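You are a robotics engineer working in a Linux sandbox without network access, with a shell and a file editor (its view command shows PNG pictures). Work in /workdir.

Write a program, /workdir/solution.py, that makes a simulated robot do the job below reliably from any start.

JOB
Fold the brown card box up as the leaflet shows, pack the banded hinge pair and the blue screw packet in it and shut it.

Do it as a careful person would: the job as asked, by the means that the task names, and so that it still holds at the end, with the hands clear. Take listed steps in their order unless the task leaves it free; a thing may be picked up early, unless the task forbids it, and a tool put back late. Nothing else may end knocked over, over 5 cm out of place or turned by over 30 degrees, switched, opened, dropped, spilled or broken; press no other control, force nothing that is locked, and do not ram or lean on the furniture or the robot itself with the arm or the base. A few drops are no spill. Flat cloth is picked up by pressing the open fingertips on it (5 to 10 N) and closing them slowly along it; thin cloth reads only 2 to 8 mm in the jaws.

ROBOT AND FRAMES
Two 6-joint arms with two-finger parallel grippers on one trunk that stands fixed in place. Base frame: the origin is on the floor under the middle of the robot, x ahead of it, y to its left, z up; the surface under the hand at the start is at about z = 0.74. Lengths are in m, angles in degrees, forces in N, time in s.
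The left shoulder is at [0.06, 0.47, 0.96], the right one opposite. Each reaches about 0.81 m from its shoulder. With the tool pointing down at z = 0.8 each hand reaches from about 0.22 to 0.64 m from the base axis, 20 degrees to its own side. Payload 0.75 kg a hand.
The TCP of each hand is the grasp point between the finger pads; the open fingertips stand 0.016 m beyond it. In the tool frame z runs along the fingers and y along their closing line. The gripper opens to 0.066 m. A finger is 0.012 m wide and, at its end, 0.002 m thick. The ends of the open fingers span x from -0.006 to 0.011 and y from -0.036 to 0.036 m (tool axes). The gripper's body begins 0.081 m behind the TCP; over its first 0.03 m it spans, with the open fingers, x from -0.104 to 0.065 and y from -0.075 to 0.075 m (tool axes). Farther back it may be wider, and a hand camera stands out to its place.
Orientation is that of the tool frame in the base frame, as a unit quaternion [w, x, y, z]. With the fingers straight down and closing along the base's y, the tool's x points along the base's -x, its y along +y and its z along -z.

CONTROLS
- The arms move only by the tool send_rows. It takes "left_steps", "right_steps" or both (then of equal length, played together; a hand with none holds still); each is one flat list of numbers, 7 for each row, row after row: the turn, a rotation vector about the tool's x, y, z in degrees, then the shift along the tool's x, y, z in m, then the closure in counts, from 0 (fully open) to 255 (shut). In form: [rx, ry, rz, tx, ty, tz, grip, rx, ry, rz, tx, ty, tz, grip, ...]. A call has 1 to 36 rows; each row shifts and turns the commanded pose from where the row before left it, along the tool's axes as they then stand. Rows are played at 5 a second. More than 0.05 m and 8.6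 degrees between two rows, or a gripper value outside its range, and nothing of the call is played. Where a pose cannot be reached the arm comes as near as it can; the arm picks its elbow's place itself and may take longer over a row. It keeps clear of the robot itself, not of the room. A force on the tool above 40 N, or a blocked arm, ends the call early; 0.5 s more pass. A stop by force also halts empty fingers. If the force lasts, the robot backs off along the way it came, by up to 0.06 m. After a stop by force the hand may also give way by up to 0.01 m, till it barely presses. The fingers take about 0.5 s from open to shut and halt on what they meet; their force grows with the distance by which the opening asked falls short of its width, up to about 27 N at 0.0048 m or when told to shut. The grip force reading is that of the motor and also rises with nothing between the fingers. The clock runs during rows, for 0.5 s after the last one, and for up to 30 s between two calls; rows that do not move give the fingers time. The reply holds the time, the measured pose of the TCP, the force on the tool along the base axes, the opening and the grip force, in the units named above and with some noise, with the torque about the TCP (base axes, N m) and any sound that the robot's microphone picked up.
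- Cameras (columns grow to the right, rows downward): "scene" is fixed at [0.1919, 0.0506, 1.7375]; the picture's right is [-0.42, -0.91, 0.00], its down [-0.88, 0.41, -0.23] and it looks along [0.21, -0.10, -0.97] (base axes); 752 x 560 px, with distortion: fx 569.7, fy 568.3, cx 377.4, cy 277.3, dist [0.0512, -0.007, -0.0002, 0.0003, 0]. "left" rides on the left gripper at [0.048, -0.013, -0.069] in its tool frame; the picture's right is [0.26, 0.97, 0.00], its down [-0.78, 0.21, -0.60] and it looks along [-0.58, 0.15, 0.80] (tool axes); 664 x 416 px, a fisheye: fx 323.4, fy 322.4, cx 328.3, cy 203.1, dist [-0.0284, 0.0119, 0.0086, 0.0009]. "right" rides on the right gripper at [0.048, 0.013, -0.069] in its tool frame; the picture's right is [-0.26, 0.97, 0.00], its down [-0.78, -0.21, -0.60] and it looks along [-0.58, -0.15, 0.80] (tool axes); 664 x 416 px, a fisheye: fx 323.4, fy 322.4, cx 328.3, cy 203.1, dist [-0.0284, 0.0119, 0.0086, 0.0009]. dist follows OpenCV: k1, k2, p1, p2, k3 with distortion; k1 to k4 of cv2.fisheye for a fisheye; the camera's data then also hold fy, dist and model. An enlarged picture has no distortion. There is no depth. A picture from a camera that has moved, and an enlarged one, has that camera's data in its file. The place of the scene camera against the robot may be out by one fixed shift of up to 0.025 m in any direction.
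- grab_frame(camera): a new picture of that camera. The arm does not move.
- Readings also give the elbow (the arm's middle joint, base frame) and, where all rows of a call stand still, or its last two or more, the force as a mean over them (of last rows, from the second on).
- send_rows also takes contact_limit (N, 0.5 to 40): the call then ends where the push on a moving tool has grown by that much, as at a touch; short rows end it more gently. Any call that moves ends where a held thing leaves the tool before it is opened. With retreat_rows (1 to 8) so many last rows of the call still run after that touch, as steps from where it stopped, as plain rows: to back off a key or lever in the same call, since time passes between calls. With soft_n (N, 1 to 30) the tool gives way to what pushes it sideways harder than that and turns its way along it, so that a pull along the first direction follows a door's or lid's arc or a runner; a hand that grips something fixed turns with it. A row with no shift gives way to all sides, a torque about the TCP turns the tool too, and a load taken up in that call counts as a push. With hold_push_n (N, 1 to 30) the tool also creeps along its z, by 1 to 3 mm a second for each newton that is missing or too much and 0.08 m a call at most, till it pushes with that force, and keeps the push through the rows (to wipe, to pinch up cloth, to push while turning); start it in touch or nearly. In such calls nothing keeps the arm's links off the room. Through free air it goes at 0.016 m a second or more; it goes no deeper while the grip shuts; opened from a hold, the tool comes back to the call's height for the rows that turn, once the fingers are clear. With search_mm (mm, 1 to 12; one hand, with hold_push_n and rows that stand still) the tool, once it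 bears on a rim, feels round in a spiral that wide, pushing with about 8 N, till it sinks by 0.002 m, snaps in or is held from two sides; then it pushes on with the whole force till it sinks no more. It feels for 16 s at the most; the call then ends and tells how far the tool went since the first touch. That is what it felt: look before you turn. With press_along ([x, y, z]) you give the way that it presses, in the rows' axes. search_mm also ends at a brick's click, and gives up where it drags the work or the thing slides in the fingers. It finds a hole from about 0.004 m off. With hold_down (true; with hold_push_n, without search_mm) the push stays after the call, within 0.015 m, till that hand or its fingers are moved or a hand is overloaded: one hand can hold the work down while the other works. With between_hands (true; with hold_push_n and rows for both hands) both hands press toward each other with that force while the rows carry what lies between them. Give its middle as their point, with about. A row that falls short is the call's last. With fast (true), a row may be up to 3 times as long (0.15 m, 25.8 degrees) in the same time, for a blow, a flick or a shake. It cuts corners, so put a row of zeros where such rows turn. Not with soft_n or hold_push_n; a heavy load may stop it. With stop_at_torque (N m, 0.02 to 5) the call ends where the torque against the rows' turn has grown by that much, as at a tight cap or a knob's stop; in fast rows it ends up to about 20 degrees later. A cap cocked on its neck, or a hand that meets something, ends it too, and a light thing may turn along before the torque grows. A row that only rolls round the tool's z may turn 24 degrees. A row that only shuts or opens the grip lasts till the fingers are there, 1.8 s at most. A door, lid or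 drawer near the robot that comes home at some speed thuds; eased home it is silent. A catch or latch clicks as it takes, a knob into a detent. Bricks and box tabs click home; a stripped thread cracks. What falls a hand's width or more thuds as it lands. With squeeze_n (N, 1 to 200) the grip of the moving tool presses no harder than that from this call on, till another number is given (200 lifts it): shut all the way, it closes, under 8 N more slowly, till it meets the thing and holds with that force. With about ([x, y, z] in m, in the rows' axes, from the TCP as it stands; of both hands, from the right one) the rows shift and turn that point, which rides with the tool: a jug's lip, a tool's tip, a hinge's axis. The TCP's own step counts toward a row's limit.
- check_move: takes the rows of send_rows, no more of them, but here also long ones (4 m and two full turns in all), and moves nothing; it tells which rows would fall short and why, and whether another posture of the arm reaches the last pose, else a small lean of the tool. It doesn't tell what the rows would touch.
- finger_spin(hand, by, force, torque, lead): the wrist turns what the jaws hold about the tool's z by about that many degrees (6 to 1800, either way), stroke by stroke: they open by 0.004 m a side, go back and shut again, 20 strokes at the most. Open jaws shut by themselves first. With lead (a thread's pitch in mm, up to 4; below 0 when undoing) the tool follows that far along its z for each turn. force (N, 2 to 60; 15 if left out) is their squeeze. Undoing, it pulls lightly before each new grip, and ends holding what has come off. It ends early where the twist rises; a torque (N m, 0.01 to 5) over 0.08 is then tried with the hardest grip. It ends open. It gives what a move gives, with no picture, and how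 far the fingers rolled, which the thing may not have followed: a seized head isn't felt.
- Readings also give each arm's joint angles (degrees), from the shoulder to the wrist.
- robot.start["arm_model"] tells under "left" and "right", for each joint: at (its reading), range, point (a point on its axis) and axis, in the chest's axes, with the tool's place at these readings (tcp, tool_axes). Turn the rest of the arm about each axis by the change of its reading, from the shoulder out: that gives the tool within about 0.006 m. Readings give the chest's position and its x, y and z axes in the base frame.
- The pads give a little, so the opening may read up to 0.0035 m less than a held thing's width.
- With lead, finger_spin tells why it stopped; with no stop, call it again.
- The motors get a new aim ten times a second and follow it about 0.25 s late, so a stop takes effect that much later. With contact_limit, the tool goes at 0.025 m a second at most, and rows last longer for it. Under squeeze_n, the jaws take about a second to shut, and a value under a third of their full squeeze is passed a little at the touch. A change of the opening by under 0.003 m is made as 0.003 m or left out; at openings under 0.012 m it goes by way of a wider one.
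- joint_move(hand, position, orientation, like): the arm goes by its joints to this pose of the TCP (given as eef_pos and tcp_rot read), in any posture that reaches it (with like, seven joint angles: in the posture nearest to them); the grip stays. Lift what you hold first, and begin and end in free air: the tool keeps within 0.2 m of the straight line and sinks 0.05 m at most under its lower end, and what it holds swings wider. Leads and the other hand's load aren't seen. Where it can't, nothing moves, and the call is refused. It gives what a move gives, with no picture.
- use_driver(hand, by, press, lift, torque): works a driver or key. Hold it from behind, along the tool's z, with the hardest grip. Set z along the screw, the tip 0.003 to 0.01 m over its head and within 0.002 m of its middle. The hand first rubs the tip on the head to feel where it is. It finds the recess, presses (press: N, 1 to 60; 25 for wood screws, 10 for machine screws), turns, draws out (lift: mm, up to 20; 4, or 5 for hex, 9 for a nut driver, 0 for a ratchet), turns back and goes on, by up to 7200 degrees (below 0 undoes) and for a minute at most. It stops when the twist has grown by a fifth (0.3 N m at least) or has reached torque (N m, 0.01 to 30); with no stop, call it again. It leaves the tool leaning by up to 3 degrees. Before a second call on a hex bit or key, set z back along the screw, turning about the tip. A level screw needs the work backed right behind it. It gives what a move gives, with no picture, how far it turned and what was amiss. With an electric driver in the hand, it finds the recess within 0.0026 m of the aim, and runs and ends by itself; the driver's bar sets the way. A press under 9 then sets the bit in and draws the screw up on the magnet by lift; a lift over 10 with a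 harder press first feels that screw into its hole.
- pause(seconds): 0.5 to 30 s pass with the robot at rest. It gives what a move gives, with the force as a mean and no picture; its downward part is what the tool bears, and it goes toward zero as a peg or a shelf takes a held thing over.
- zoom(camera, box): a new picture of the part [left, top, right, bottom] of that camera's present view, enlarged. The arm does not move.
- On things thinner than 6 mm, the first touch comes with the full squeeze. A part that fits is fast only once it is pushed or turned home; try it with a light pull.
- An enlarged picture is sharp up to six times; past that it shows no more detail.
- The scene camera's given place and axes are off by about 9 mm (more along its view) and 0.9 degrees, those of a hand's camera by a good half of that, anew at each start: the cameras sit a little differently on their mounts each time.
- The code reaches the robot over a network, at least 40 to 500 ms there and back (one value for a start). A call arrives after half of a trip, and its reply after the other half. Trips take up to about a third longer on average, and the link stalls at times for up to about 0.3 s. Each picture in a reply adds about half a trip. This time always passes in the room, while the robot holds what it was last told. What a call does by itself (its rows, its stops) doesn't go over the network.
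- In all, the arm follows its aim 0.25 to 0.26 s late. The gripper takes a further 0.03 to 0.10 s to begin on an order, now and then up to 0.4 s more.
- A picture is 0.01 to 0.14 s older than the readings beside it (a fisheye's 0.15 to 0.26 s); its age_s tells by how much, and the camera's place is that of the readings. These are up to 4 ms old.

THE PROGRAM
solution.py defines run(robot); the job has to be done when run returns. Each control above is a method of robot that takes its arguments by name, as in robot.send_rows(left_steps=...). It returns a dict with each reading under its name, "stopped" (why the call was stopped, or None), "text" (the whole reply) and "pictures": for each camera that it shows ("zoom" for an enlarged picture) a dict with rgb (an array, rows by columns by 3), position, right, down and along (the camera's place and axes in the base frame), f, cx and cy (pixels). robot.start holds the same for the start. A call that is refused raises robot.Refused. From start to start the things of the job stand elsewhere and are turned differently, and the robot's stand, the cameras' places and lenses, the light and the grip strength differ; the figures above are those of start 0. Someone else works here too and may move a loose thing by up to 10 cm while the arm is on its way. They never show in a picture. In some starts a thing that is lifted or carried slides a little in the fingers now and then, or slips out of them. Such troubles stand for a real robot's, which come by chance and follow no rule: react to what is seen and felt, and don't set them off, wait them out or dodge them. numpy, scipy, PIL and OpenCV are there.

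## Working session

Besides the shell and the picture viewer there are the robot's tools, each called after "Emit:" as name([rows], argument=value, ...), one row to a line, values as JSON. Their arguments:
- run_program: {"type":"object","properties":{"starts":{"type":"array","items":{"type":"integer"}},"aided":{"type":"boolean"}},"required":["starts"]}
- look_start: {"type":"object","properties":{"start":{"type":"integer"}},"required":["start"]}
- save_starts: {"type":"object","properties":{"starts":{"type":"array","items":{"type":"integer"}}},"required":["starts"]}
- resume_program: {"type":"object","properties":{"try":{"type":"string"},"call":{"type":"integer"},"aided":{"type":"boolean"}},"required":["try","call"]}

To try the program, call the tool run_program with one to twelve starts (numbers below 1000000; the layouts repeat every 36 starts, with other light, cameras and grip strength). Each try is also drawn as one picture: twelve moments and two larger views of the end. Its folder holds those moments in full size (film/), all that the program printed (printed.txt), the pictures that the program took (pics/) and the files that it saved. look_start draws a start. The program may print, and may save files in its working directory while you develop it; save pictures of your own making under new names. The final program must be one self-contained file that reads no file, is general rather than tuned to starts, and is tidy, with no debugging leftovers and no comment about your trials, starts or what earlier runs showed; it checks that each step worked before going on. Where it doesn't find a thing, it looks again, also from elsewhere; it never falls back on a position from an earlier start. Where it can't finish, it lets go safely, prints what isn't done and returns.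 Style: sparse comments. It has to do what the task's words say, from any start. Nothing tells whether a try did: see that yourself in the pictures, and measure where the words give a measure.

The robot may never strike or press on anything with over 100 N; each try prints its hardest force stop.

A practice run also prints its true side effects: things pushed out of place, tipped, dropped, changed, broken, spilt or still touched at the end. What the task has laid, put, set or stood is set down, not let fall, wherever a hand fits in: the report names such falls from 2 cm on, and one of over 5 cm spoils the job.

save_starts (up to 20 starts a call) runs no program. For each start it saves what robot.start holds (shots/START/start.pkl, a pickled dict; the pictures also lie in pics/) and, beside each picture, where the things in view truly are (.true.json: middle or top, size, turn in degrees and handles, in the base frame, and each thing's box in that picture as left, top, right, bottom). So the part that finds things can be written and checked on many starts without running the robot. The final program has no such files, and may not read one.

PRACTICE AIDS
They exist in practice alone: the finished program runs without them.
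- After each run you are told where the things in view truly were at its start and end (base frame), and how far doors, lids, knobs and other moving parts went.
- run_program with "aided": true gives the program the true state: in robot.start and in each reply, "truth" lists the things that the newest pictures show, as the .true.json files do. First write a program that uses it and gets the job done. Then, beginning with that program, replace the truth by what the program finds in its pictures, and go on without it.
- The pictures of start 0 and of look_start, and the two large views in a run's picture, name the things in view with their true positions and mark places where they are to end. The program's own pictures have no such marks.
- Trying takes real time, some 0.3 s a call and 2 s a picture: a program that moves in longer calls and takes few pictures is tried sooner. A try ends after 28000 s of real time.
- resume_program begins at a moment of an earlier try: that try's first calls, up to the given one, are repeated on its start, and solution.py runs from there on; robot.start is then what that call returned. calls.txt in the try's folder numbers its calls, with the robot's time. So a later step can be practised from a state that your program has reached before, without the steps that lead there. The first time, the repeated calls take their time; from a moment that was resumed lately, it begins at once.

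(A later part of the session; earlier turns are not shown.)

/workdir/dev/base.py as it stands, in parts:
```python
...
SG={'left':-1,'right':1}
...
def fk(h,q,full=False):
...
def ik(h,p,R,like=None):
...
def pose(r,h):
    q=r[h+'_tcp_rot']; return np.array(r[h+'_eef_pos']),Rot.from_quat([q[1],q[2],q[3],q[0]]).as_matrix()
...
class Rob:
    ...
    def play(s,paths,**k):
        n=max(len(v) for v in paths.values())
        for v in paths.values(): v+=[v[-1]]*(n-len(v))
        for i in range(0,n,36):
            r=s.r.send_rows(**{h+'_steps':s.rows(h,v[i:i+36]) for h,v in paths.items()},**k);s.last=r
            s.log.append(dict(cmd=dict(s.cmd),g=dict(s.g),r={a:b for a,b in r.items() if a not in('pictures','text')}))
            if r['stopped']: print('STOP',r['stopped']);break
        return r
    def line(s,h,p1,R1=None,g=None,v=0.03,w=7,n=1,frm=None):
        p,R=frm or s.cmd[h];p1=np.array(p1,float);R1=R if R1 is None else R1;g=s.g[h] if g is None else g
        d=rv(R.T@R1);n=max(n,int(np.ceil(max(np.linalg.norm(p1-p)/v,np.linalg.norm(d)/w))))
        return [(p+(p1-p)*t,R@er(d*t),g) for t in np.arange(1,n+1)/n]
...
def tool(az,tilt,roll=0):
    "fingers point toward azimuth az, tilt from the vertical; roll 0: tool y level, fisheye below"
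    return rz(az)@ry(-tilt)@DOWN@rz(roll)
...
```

```bash
cd /workdir; ls; ls dev runs; cat dev/base.py
```

```text
dev
pics
runs
shots
solution.py
src
start0
dev:
__pycache__
base.py
boxm.py
hand.py
plot.py
show.py
t1.py
t2.py
t3.py
t4.py
t5.py
t6.py
t7.py
t8.py
t9.py

runs:
003_start1
004_start1
005_start25
006_start25
007_start25
007_start8
008_start25
009_start25
010_start25
import numpy as np, cv2, pickle, time, json
from scipy.spatial.transform import Rotation as Rot
np.set_printoptions(precision=4,suppress=True,linewidth=220)
def rx(a): return Rot.from_euler('x',a,degrees=True).as_matrix()
def ry(a): return Rot.from_euler('y',a,degrees=True).as_matrix()
def rz(a): return Rot.from_euler('z',a,degrees=True).as_matrix()
def rv(R): return np.degrees(Rot.from_matrix(R).as_rotvec())
def er(v): return Rot.from_rotvec(np.radians(v)).as_matrix()
DOWN=np.diag([-1.,1,-1])
CT=np.array([[0,0,1.],[0,1,0],[-1,0,0]])
SG={'left':-1,'right':1}
L1=0.3059;A1=11.23;L2=0.3;L3=0.1997
def shoulder(h): return np.array([0.06,-0.47*SG[h],0.96])
def fk(h,q,full=False):
    s=SG[h];A=rz(s*q[0]);S=shoulder(h)
    E=S+A@ry(q[1]+A1)@[0,0,L1]
    F=A@ry(q[1]+q[2]-90);W=E+F[:,0]*L2
    G=F@rx(s*q[3]);H=G@ry(q[4]);R=H@rx(s*q[5])@CT
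    p=W+R[:,2]*L3
    if full:
        ax=[np.array([0,0,s*1.]),A[:,1],A[:,1],s*F[:,0],G[:,1],s*H[:,0]];pt=[S,S,E,W,W,W]
        J=np.array([np.r_[np.cross(a,p-o),a] for a,o in zip(ax,pt)]).T
        return p,R,J,E,W
    return p,R
def ik(h,p,R,like=None):
    s=SG[h];w=p-R[:,2]*L3-shoulder(h)
    az=np.degrees(np.arctan2(w[1],w[0]));r=np.hypot(w[0],w[1]);d=np.hypot(r,w[2])
    if d>L1+L2: return None
    a=np.degrees(np.arccos((L1*L1+d*d-L2*L2)/(2*L1*d)));b=np.degrees(np.arccos((L1*L1+L2*L2-d*d)/(2*L1*L2)))
    q2=np.degrees(np.arctan2(r,w[2]))-a-A1;q3=180-b+A1
    M=(rz(az)@ry(q2+q3-90)).T@R@CT.T
    q5=np.degrees(np.arccos(np.clip(M[0,0],-1,1)));q4=np.degrees(np.arctan2(M[1,0],-M[2,0]));q6=np.degrees(np.arctan2(M[0,1],M[0,2]))
    c=[np.array([s*az,q2,q3,s*q4,q5,s*q6]),np.array([s*az,q2,q3,s*((q4+360)%360-180),-q5,s*((q6+360)%360-180)])]
    return c[0] if like is None else min(c,key=lambda x:np.abs(x-like).sum())
def pose(r,h):
    q=r[h+'_tcp_rot']; return np.array(r[h+'_eef_pos']),Rot.from_quat([q[1],q[2],q[3],q[0]]).as_matrix()
def joints(r,h): return np.delete(np.array(r[h+'_joint angles']),2)
def rays(c,uv):
    uv=np.asarray(uv,float).reshape(-1,1,2);K=np.array([[c['f'],0,c['cx']],[0,c.get('fy',c['f']),c['cy']],[0,0,1]])
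    if c.get('model')=='fisheye': n=cv2.fisheye.undistortPoints(uv,K,np.array(c['dist'],float))
    else: n=cv2.undistortPoints(uv,K,np.array(c.get('dist',np.zeros(5)),float))
    n=n.reshape(-1,2);return np.c_[n,np.ones(len(n))]
def camR(c):
    U,_,V=np.linalg.svd(np.array([c['right'],c['down'],c['along']]).T);return U@V
def pix(c,d):
    if c.get('model')=='fisheye':
        r=np.hypot(d[...,0],d[...,1])+1e-12;t=np.arctan2(r,d[...,2]);k=c['dist'];t2=t*t
        s=t*(1+t2*(k[0]+t2*(k[1]+t2*(k[2]+t2*k[3]))))/r;x=d[...,0]*s;y=d[...,1]*s
    else:
        x=d[...,0]/d[...,2];y=d[...,1]/d[...,2]
        if 'dist' in c:
            k=c['dist'];r2=x*x+y*y;s=1+r2*(k[0]+r2*(k[1]+r2*k[4]))
            x,y=x*s+2*k[2]*x*y+k[3]*(r2+2*x*x),y*s+k[2]*(r2+2*y*y)+2*k[3]*x*y
    return np.stack([c['cx']+c['f']*x,c['cy']+c.get('fy',c['f'])*y],-1)
def proj(c,P): return pix(c,(np.asarray(P)-c['position'])@camR(c))
def truth(r): return {t['name'].replace('brown card box ',''):t for t in r['truth']}
PIV={'back wall':(0,71.6),'left back ear':(-112.2,68.2),'left side':(-86.5,0),'lid':(0,121.6),'left lid wing':(-82,188.4),'front wall':(0,-71.6),'right back ear':(112.2,68.2),'left front ear':(-112.2,-68.2),'right side':(86.5,0),'wall top':(0,-121.7),'inner wall':(0,-128.3),'right front ear':(112.2,-68.2),'lid flap':(0,254.5),'right lid wing':(82,188.4)}
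def true_box(things,flat=True):
    T={t['name'].replace('brown card box ',''):t for t in things}
    A=[(0,0)];B=[T['brown card box']['centre'][:2]]
    for n,v in PIV.items():
        if n in T and (flat or n in('back wall','front wall','left side','right side')): A.append(v);B.append(T[n]['pivot'][:2])
    A=np.array(A)/1000;B=np.array(B);a=A-A.mean(0);b=B-B.mean(0)
    yaw=np.degrees(np.arctan2((a[:,0]*b[:,1]-a[:,1]*b[:,0]).sum(),(a*b).sum())) if len(A)>2 else T['brown card box']['yaw']
    R=rz(yaw);return np.r_[B.mean(0)-R[:2,:2]@A.mean(0),0.74],R,yaw
class Rob:
    def __init__(s,robot):
        s.r=robot;s.last=robot.start;s.cmd={h:pose(robot.start,h) for h in SG};s.g={h:0 for h in SG};s.log=[];s.pics=[]
    def rows(s,h,path):
        p,R=s.cmd[h];out=[]
        for p1,R1,g in path:
            out+=list(rv(R.T@R1))+list(R.T@(p1-p))+[g];p,R=p1,R1
        s.cmd[h]=(p,R);s.g[h]=g;return [float(x) for x in out]
    def play(s,paths,**k):
        n=max(len(v) for v in paths.values())
        for v in paths.values(): v+=[v[-1]]*(n-len(v))
        for i in range(0,n,36):
            r=s.r.send_rows(**{h+'_steps':s.rows(h,v[i:i+36]) for h,v in paths.items()},**k);s.last=r
            s.log.append(dict(cmd=dict(s.cmd),g=dict(s.g),r={a:b for a,b in r.items() if a not in('pictures','text')}))
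            if r['stopped']: print('STOP',r['stopped']);break
        return r
    def line(s,h,p1,R1=None,g=None,v=0.03,w=7,n=1,frm=None):
        p,R=frm or s.cmd[h];p1=np.array(p1,float);R1=R if R1 is None else R1;g=s.g[h] if g is None else g
        d=rv(R.T@R1);n=max(n,int(np.ceil(max(np.linalg.norm(p1-p)/v,np.linalg.norm(d)/w))))
        return [(p+(p1-p)*t,R@er(d*t),g) for t in np.arange(1,n+1)/n]
    def go(s,h,p1,R1=None,g=None,v=0.03,w=7,n=1,**k): return s.play({h:s.line(h,p1,R1,g,v,w,n)},**k)
    def shot(s,cam,tag=''):
        r=s.r.grab_frame(camera=cam);c=r['pictures'][cam];s.pics.append(dict(cam=cam,tag=tag,c=c,r={a:b for a,b in s.last.items() if a not in('pictures','text')},truth=r.get('truth')));return c
    def zoom(s,P,half=63,tag='',cam='scene'):
        u,v=proj(s.r.start['pictures']['scene'],P)
        r=s.r.zoom(camera=cam,box=[int(u-half),int(v-half*.745),int(u+half),int(v+half*.745)]);c=r['pictures']['zoom']
        s.pics.append(dict(cam='zoom',tag=tag,c=c,r={a:b for a,b in s.last.items() if a not in('pictures','text')},truth=r.get('truth')));return c
    def save(s): pickle.dump(dict(log=s.log,pics=s.pics,start=s.r.start),open('data.pkl','wb'))
BAND=np.array([0.17,1.0,0.42,0.12,0.27,0.15]);SAG=np.array([0,-0.1,-0.1,0,0,0])
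STIFF=np.array([4.5,7,3.8,1.3,2.5,0.25])
TIP=np.array([0.0025,0,0.016])
def tool(az,tilt,roll=0):
    "fingers point toward azimuth az, tilt from the vertical; roll 0: tool y level, fisheye below"
    return rz(az)@ry(-tilt)@DOWN@rz(roll)
class Ctl(Rob):
    def __init__(s,robot,off):
        super().__init__(robot);s.off={h:np.array(off[h],float) for h in SG};s.sg={h:np.zeros(6) for h in SG};s.bias={h:np.zeros(6) for h in SG}
        s.q={h:joints(robot.start,h) for h in SG};s.at={h:s.true(h) for h in SG};s.dz={h:np.zeros(3) for h in SG};s.F={h:np.zeros(3) for h in SG}
    def true(s,h):
        P,R=pose(s.last,h);p,R=fk(h,ik(h,P,R,joints(s.last,h))+s.off[h]);return p+R@TIP+getattr(s,'dz',{h:0})[h],R
    def comp(s,h,path):
        out=[]
        for p,R,g,*F in path:
            q=ik(h,p-R@TIP-s.dz[h],R,s.q[h]+s.off[h]);assert q is not None,(h,p)
            q=q-s.off[h];s.sg[h]=np.clip(s.sg[h]+(q-s.q[h])/0.08,-1,1);s.q[h]=q;s.at[h]=(p,R)
            d=0
            if F:
                d=fk(h,q,True)[2].T@np.r_[F[0],np.cross(R@TIP,F[0])]/STIFF
            s.F[h]=np.array(F[0],float) if F else np.zeros(3)
            out.append((*fk(h,q+BAND*s.sg[h]+SAG+s.bias[h]+d),g))
        return out
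    def seg(s,h,*way,v=0.025,w=6,n=1):
        out=[];frm=s.at[h];g=s.g[h];F=s.F[h]
        for x in way:
            g=x[2] if len(x)>2 and x[2] is not None else g;F1=np.array(x[3],float) if len(x)>3 else np.zeros(3)
            l=s.line(h,x[0],x[1],g,v,w,n,frm);out+=[(*a,F+(F1-F)*(i+1)/len(l)) for i,a in enumerate(l)];frm=out[-1][:2];F=F1
        return out
    def do(s,**k):
        paths={h:k.pop(h) for h in SG if h in k};return s.play({h:s.comp(h,v) for h,v in paths.items()},**k)
    def mv(s,h,*way,v=0.025,w=6,n=1,**k): return s.do(**{h:s.seg(h,*way,v=v,w=w,n=n)},**k)
    def err(s,h): return (s.true(h)[0]-s.at[h][0])*1000
    def angles(s): return {n:t['now'] for n,t in truth(s.last).items() if abs(t.get('now',0))>0.9}
```

```bash
cd /workdir; cat dev/boxm.py; cat dev/hand.py; cat solution.py; cat dev/show.py
```

```text
from base import *
def both(half): return [(x,y) for x,y in half]+[(-x,y) for x,y in half[::-1]]
def mir(P): return [(-x,y) for x,y in P[::-1]]
FE=[(89.5,-68.2),(89.5,-127.2),(124.6,-127.2),(134.6,-107.2),(134.6,-68.2)]
BE=[(89.5,68.2),(134.6,68.2),(134.6,105.2),(124.6,125.2),(89.5,125.2)]
SI=[(86.5,-68.2),(136.5,-68.2),(136.5,68.2),(86.5,68.2)]
WI=[(82.5,127.6),(90.6,129),(98.9,134.8),(107.3,144.3),(115.9,157.4),(124.3,173.5),(124.3,231.1),(82.5,247.3)]
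PAN={'floor':(None,None,None,both([(86.5,-71.6),(86.5,71.6)])),
'right side':('floor',(86.5,0),(0,-1),SI),'left side':('floor',(-86.5,0),(0,1),mir(SI)),
'right front ear':('right side',(0,-68.2),(-1,0),FE),'left front ear':('left side',(0,-68.2),(-1,0),mir(FE)),
'right back ear':('right side',(0,68.2),(1,0),BE),'left back ear':('left side',(0,68.2),(1,0),mir(BE)),
'front wall':('floor',(0,-71.6),(-1,0),both([(87.8,-121.7),(87.8,-76.8),(86.5,-71.6)])),
'wall top':('front wall',(0,-121.7),(-1,0),both([(83.7,-128.3),(83.9,-121.7)])),
'inner wall':('wall top',(0,-128.3),(-1,0),both([(80.7,-175),(83.7,-128.3)])),
'back wall':('floor',(0,71.6),(1,0),both([(86.6,71.6),(86.6,121.6)])),
'lid':('back wall',(0,121.6),(1,0),both([(82.5,121.6),(82.5,254.5)])),
'right lid wing':('lid',(82.3,0),(0,-1),WI),'left lid wing':('lid',(-82.3,0),(0,1),mir(WI)),
'lid flap':('lid',(0,254.5),(1,0),both([(77.3,254.5),(65.8,295.7)]))}
TAB=[(30,-175),(31.9,-178),(63.1,-178),(65,-175)];SLOT=[(29.1,-66.9),(65.9,-66.9),(65.9,-62.4),(29.1,-62.4)]
def frames(ang):
    F={}
    for n,(par,piv,ax,_) in PAN.items():
        if par is None: F[n]=(np.zeros(3),np.eye(3));continue
        t,R=F[par];o=np.r_[piv,1.5]/1000;Q=er(np.r_[ax,0]*ang.get(n,0.));F[n]=(t+R@(o-Q@o),R@Q)
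    return F
def solids(ang):
    F=frames(ang);return {n:np.array([F[n][0]+F[n][1]@[x/1000,y/1000,z] for z in(0,.003) for x,y in PAN[n][3]]) for n in PAN}
S=2
def flat_sdf():
    m=np.zeros((900*S,700*S),np.uint8);f=lambda P:np.round(((np.array(P)+[350,400])*S)*16).astype(np.int32)
    for P in [p[3] for p in PAN.values()]+[TAB,mir(TAB)]: cv2.fillPoly(m,[f(P)],1,cv2.LINE_8,4)
    for P in (SLOT,mir(SLOT)): cv2.fillPoly(m,[f(P)],0,cv2.LINE_8,4)
    return (cv2.distanceTransform(1-m,cv2.DIST_L2,5)-cv2.distanceTransform(m,cv2.DIST_L2,5))/S+0.25
import numpy as np, itertools
def box(x0,x1,y0,y1,z0,z1): return np.array(list(itertools.product((x0,x1),(y0,y1),(z0,z1))),float)
def finger(s,w):
    P=[]
    for z,x0,x1,y0,y1 in [(16,-3.5,8.5,0,2.2),(-45,-22,27,4,24),(-52,-23.5,28.5,4,25),(-81,-17,22,5,25)]:
        P+=[(x,s*(w*500+y),z) for x in(x0,x1) for y in(y0,y1)]
    return np.array(P)/1000
def parts(w):
    d405=(box(-23,23,-23,23,-14,14)@np.array([[.9,0,.42],[0,1,0],[-.42,0,.9]]).T+[-78,0,-112])
    return {'f+':finger(1,w),'f-':finger(-1,w),'rail':np.vstack([box(-20,24,-75,75,-106,-72),box(-32,36,-20,20,-106,-100)])/1000,
     'motor':box(-25,25,-24,24,-200,-106)/1000,'d405':d405/1000,'mount':np.vstack([box(-30,-20,-18,18,-140,-108),box(-75,-60,-14,14,-122,-108)])/1000,
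     'eye':box(42,66,-25,25,-88,-64)/1000}
import sys;sys.path.insert(0,'/workdir/dev')
from base import *
np.set_printoptions(precision=2)
def run(robot):
    b=Rob(robot);h='left';R=ry(15)@tool(-90,0,0);P=np.array([0.47,0.2,0.80])
    def rep(t):
        p,Q=pose(b.last,h);print(t,(p-b.cmd[h][0])*1000,rv(Q@b.cmd[h][1].T),ik(h,*b.cmd[h])-joints(b.last,h))
    def cyc(t):
        b.go(h,P+[-.03,0,.04],R,v=0.01);b.go(h,P+[-.03,0,.04],R,n=2);rep(t+' up  ');b.go(h,P,R,v=0.01);b.go(h,P,R,n=2);rep(t+' down')
    b.go(h,P+[0,0,.06],R);b.go(h,P,R,v=0.01);rep('first')
    cyc('a');cyc('b')
    b.go(h,P+[0,0,.01],R@rx(2),n=30);b.go(h,P,R,n=3);cyc('tiny')
    rng=np.random.default_rng(0)
    b.play({h:[(P+rng.normal(size=3)*0.006,R@er(rng.normal(size=3)*1.2),0) for i in range(30)]});cyc('jerky')
    b.go(h,P+[0,0,-.04],R,v=0.01);b.go(h,P+[0,0,-.062],R,v=0.005);rep('press');print(b.last['left_wrist_force']);b.go(h,P,R,v=0.01);cyc('pressed');cyc('again')
    b.last=robot.pause(seconds=10);rep('pause');cyc('paused')
    b.last=robot.joint_move(hand=h,position=list(P),orientation=list(Rot.from_matrix(R).as_quat()[[3,0,1,2]]));rep('jm');cyc('jm')
    b.save()
import sys,glob,cv2,numpy as np
run=sys.argv[1];sel=sys.argv[2:] 
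f=sorted(x for x in glob.glob(f'/workdir/runs/{run}*/pics/*.png') if '/000_' not in x)
if sel: f=[f[int(i)] for i in sel]
ims=[]
for x in f:
    m=cv2.imread(x);m=cv2.resize(m,(560,int(m.shape[0]*560/m.shape[1])),interpolation=cv2.INTER_AREA);o=np.zeros((420,560,3),np.uint8);o[:len(m)]=m[:420];cv2.putText(o,x.split('/')[-1][:-4],(4,16),0,0.6,(0,255,255),2);ims.append(o)
n=2 if len(ims) in(2,4) else 3
while len(ims)%n: ims.append(ims[0]*0)
cv2.imwrite('/tmp/a.png',np.vstack([np.hstack(ims[i:i+n]) for i in range(0,len(ims),n)]))
```

View /workdir/start0/pics/000_scene.png

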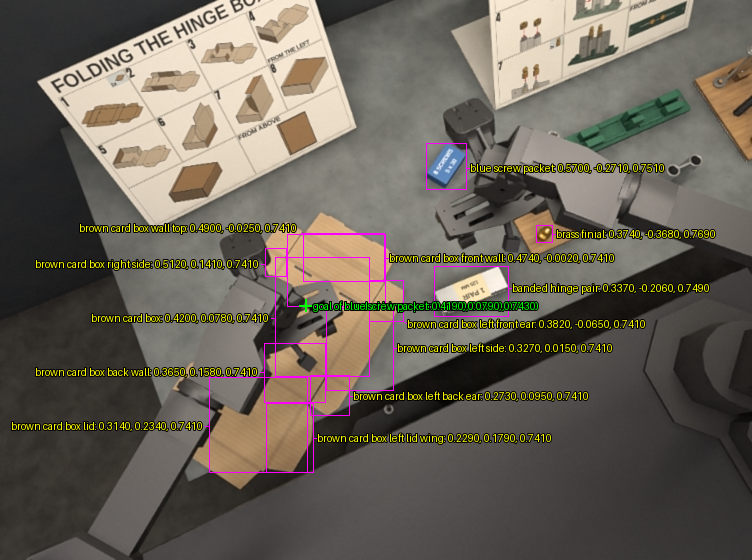

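```bash
cd /workdir; ls -la src pics | head -40; ls runs/003_start1/pics runs/004_start1/pics; cat dev/t4.py; cat dev/t5.py
```

```text
pics:
total 8
drwxr-xr-x 2 agent agent 4096 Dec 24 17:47 .
drwxr-xr-x 8 agent agent 4096 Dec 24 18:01 ..

src:
total 8
drwxr-xr-x 2 agent agent 4096 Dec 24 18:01 .
drwxr-xr-x 8 agent agent 4096 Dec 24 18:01 ..
runs/003_start1/pics:
000_left.json
000_left.png
000_right.json
000_right.png
000_scene.json
000_scene.png
001_zoom.json
001_zoom.png
002_zoom.json
002_zoom.png
003_zoom.json
003_zoom.png
004_zoom.json
004_zoom.png
005_zoom.json
005_zoom.png
006_zoom.json
006_zoom.png
007_zoom.json
007_zoom.png
008_zoom.json
008_zoom.png

runs/004_start1/pics:
000_left.json
000_left.png
000_right.json
000_right.png
000_scene.json
000_scene.png
023_scene.json
023_scene.png
024_zoom.json
024_zoom.png
025_left.json
025_left.png
027_scene.json
027_scene.png
028_zoom.json
028_zoom.png
029_left.json
029_left.png
031_scene.json
031_scene.png
032_zoom.json
032_zoom.png
033_left.json
033_left.png
035_scene.json
035_scene.png
036_zoom.json
036_zoom.png
037_left.json
037_left.png
import sys;sys.path.insert(0,'/workdir/dev')
from boxm import *
from scipy.optimize import least_squares
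from scipy.ndimage import map_coordinates
SDF=flat_sdf()
def edgepts(c):
    im=cv2.GaussianBlur(c['rgb'].astype(np.float32),(0,0),0.8);s=im.sum(2)+30;k=(im[...,0]-im[...,2])/s
    card=((k>0.11)&(s>200)).astype(np.uint8);table=((k<0.05)&(s>230)).astype(np.uint8)
    n,l,st,_=cv2.connectedComponentsWithStats(card);card=np.isin(l,[i for i in range(1,n) if st[i,4]>3000]).astype(np.uint8)
    e=(card-cv2.erode(card,np.ones((3,3),np.uint8)))&cv2.dilate(cv2.erode(table,np.ones((2,2),np.uint8)),np.ones((9,9),np.uint8))
    v,u=np.nonzero(e);return np.c_[u,v][::2]
def fit(c,bc,bR):
    uv=edgepts(c);d=rays(c,uv);R0=bR.T@camR(c);p0=bR.T@(c['position']-bc)
    def res(x,w=0.02):
        D=d@(er(x[3:])@R0).T;p=p0+x[:3]/1000;t=(0.003-p[2])/np.minimum(D[:,2],-0.05);P=(p+D*t[:,None])*1000
        return np.r_[map_coordinates(SDF,[(P[:,1]+400)*S,(P[:,0]+350)*S],order=1,mode='nearest')/(t*np.linalg.norm(D,axis=1)/0.2),x[:3]*w,x[3:]*w*3]
    x=np.zeros(6)
    for fs,w in((8,3),(3,.5),(1,.05),(.5,.02)): s=least_squares(res,x,loss='cauchy',f_scale=fs,args=(w,),diff_step=None);x=s.x
    return bc+bR@(p0+x[:3]/1000),bR@er(x[3:])@R0,np.mean(np.abs(s.fun)<1),len(uv)
if __name__=='__main__':
    D=pickle.load(open(sys.argv[1]+'/data.pkl','rb'));bc,bR,_=true_box(D['start']['truth']);out=[]
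    np.set_printoptions(precision=1)
    for p in D['pics']:
        h=p['cam']
        if h not in SG: continue
        c=p['c'];pc,Rc,q,n=fit(c,bc,bR);P,R=pose(p['r'],h);dR=Rc@camR(c).T;Pt=pc+dR@(P-c['position'])
        print(h[0],joints(p['r'],h).round(),'tcp',(Pt-P)*1000,'rot',rv(dR),'tool',R.T@(Pt-P)*1000,R.T@rv(dR),round(q,2),n);out.append((h,P,R,Pt,dR@R,q,n))
    pickle.dump(out,open(sys.argv[1]+'/fit.pkl','wb'))
import sys;sys.path.insert(0,'/workdir/dev')
from base import *
from scipy.optimize import least_squares
np.set_printoptions(precision=2)
F=pickle.load(open(sys.argv[1]+'/fit.pkl','rb'));D=pickle.load(open(sys.argv[1]+'/data.pkl','rb'))
def grav(h,q):
    p,R,J,E,W=fk(h,q,True);S=shoulder(h);pts=[(S+E)/2,E,(E+W)/2,W,W+R[:,2]*0.085-R[:,0]*0.008];ms=[0.6,0.5,0.45,0.3,0.75];first=[2,2,3,3,6]
    o=[S,S,E,W,W,W];t=np.zeros(6)
    for P,m,k in zip(pts,ms,first):
        for j in range(k): t[j]+=J[3:,j]@np.cross(P-o[j],[0,0,-9.81*m])
    return t
for h in SG:
    f=[x for x in F if x[0]==h];Q=[ik(h,x[1],x[2]) for x in f];G=[grav(h,q) for q in Q]
    for mode in range(4):
        def res(x):
            r=[]
            for (_,P,R,Pt,Rt,_,_),q,g in zip(f,Q,G):
                p,A=fk(h,q+x[:6]+(mode>0)*x[12:18]*g+(mode>1)*x[18:24]*np.tanh(g/0.03)+(mode>2)*x[24:30]*(q-np.mean(Q,0))/100);p=p+A@x[6:9]/1000;A=A@er(x[9:12]);r+=list((p-Pt)*1000)+list(rv(A@Rt.T)*3)
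            return np.r_[r,x[:6]*.1,x[6:9]*.2,x[9:12]*1.5,x[12:]*.3]
        s=least_squares(res,np.zeros(30),loss='soft_l1');r=s.fun[:len(f)*6].reshape(-1,6)
        print(h,mode,'off',s.x[:6],'cam',s.x[6:12],'sag',s.x[12:18],'play',s.x[18:24],'gain',s.x[24:],'res',r.std(0))
    print('servo error / torque')
    for L in D['log'][3::2][:(8 if h=='left' else 0)]:
        P,R=pose(L['r'],h);q=ik(h,P,R);qc=ik(h,*L['cmd'][h]);J=fk(h,q,True)[2]
        print(qc-q,J.T@np.r_[L['r'][h+'_wrist_force'],L['r'][h+'_moment']])
```

```bash
cd /workdir; python dev/show.py 003; cat runs/009_start25/printed.txt | head -60
```

```text
touch r e [3.3 0.8 1.1] F [-3.5, -2.3, 4.2] {} [0.355, 0.163, 0.741] 1.0
hold 5 r e [3.5 0.7 0.6] F [1.1, 1.1, 5.9] {} [0.355, 0.163, 0.741] 1.0
hold 10 r e [3.2 0.8 0.2] F [1.3, 3.3, 10.3] {} [0.355, 0.163, 0.741] 2.0
hold 16 r e [3.2 0.3 0. ] F [1.8, 2.8, 12.8] {} [0.355, 0.163, 0.741] 1.0
down 12 l e [-0.6 -0.8 -1. ] F [1.6, 0.3, 2.2] {} [0.355, 0.163, 0.741] 1.0
down 4 l e [-1.1 -0.9 -0.6] F [1.7, -0.6, 1.2] {} [0.355, 0.163, 0.741] 2.0
down 1 l e [-1.  -1.   0.4] F [-0.4, 2.7, 8.5] {} [0.355, 0.163, 0.741] 2.0
in l e [ 4.3 -0.5  0.4] F [9.6, -5.5, 2.2] {} [0.355, 0.163, 0.741] 2.0
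push l e [ 0.6 -0.6  0.4] F [9.2, -1.7, 3.2] {} [0.355, 0.163, 0.741] 2.0
arc 3 l e [-1.8 -1.1 -1.4] F [9.8, -3.7, -1.8] {} [0.355, 0.163, 0.741] 2.0
arc 6 l e [-2.6 -0.7 -3.7] F [11.2, -3.1, -2.8] {} [0.355, 0.163, 0.741] 2.0
arc 10 l e [-3.6  0.7 -5.8] F [8.0, 0.6, -2.9] {'right side': 1.4} [0.353, 0.163, 0.741] 2.0
arc 15 l e [-3.3  1.4 -7.6] F [10.8, -3.4, -3.6] {'right side': 4.4} [0.353, 0.163, 0.741] 2.0
arc 20 l e [-3.2  1.7 -7.5] F [13.1, -3.9, -4.3] {'right side': 9.2} [0.352, 0.163, 0.741] 2.0
arc 30 l e [-10.3  -1.8  -9.3] F [5.2, -3.4, -2.1] {} [0.351, 0.163, 0.741] 3.0
arc 40 l e [-2.  -2.  -5.3] F [6.6, -3.3, -1.4] {} [0.351, 0.163, 0.741] 3.0
arc 50 l e [-2.5 -0.9 -6.4] F [5.7, -5.2, -1.7] {} [0.351, 0.163, 0.741] 3.0
arc 60 l e [-1.8 -0.  -5.8] F [5.1, -4.3, -1.6] {} [0.351, 0.163, 0.741] 3.0
arc 75 l e [-2.2 -0.8 -5. ] F [5.2, -3.1, -0.9] {} [0.351, 0.163, 0.741] 3.0
arc 90 l e [-2.3 -0.3 -6.5] F [5.3, -3.3, -2.2] {} [0.351, 0.163, 0.741] 3.0
to 90 l e [-2.6 -0.6 -6.4] F [5.4, -3.6, -2.0] {} [0.351, 0.163, 0.741] 3.0
back l e [ 0.5 -1.9 -0.5] F [-5.0, 3.2, 1.2] {} [0.351, 0.163, 0.741] 3.0
later l e [ 1.5 -2.1 -0.3] F [-4.0, 2.8, 1.6] {} [0.351, 0.163, 0.741] 3.0
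to 105 l e [-2.7  0.2 -4.9] F [5.1, -3.2, -2.0] {} [0.351, 0.163, 0.741] 3.0
back l e [ 0.5 -0.4 -0.7] F [-5.7, 2.4, 0.7] {} [0.351, 0.163, 0.741] 3.0
later l e [ 1.6 -0.4 -1. ] F [-2.7, 2.7, 1.4] {} [0.351, 0.163, 0.741] 3.0
to 120 l e [-2.6  0.4 -5.2] F [4.7, -2.9, -1.7] {} [0.351, 0.163, 0.741] 3.0
back l e [-1.  -0.5 -1.3] F [-5.2, 3.4, 1.6] {} [0.351, 0.163, 0.741] 3.0
later l e [-0.1 -0.9 -1.2] F [-4.1, 2.8, 1.1] {} [0.351, 0.163, 0.741] 3.0
to 135 l e [-2.  -0.3 -3.9] F [4.4, -3.0, -1.4] {} [0.351, 0.163, 0.741] 3.0
back l e [ 0.1 -1.5  0.1] F [-5.6, 3.2, 1.6] {} [0.351, 0.163, 0.741] 3.0
later l e [ 1.3 -2.1 -0.3] F [-4.7, 2.6, 1.3] {} [0.351, 0.163, 0.741] 3.0
```

View /tmp/a.png

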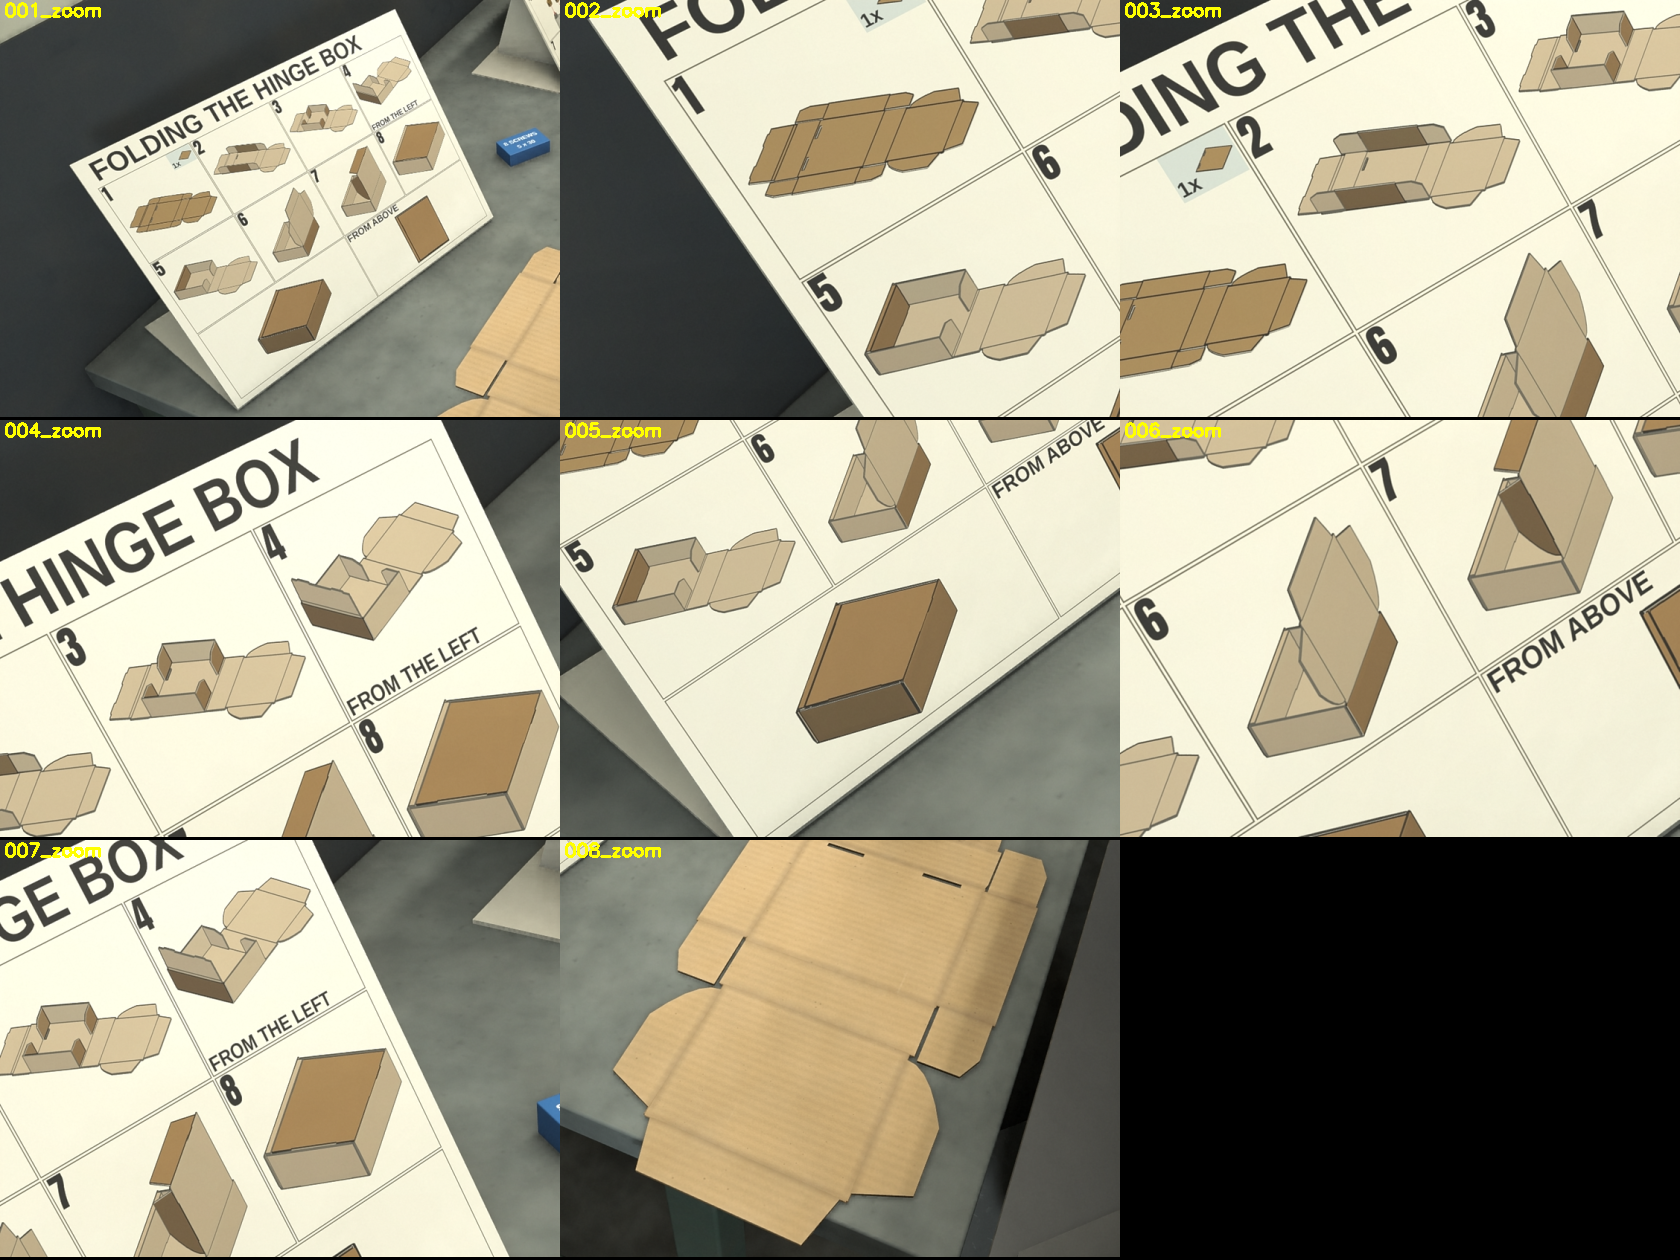

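```bash
cd /workdir; cat > solution.py <<'E'
import sys;sys.path.insert(0,'/workdir/dev')
from base import *
def run(robot):
    b=Rob(robot);rng=np.random.default_rng(1);out=[]
    home={h:pose(robot.start,h) for h in SG}
    for k in range(9):
        base={}
        for h in SG:
            s=SG[h]
            while 1:
                P=np.array([rng.uniform(.3,.5),-s*rng.uniform(0.0,.25),rng.uniform(.92,.97)]) if (k%2==0)==(h=='left') else np.array([rng.uniform(.3,.45),-s*rng.uniform(0.35,.42),rng.uniform(.95,1.)])
                R=tool(s*rng.uniform(20,100),rng.uniform(0,35),rng.uniform(-40,40));q=ik(h,P,R)
                if q is not None and q[2]<150 and abs(q[3])<80 and abs(q[5])<140 and q[4]>25: break
            base[h]=(P,R,q)
        b.play({h:b.line(h,base[h][0],base[h][1]) for h in SG})
        qc={h:base[h][2] for h in SG}
        for i in range(8):
            paths={};d={}
            for h in SG:
                sg=rng.choice([-1,1],6);d[h]=sg*np.array([1.5,4,2.5,2,2,2]);q0=qc[h]
                # back, then forward
                a=base[h][2]-d[h];qs=[q0+(a-q0)*t for t in(.33,.66,1)]+[a+d[h]*t for t in(.25,.5,.75,1,1)];qc[h]=base[h][2]
                paths[h]=[(*fk(h,q),0) for q in qs]
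            r=b.play(paths)
            for h in SG: out.append((h,qc[h],np.sign(d[h]),ik(h,*pose(r,h),qc[h]),np.r_[r[h+'_wrist_force'],r[h+'_moment']]))
    pickle.dump(out,open('servo.pkl','wb'))
E
```

```text
(no output)
```

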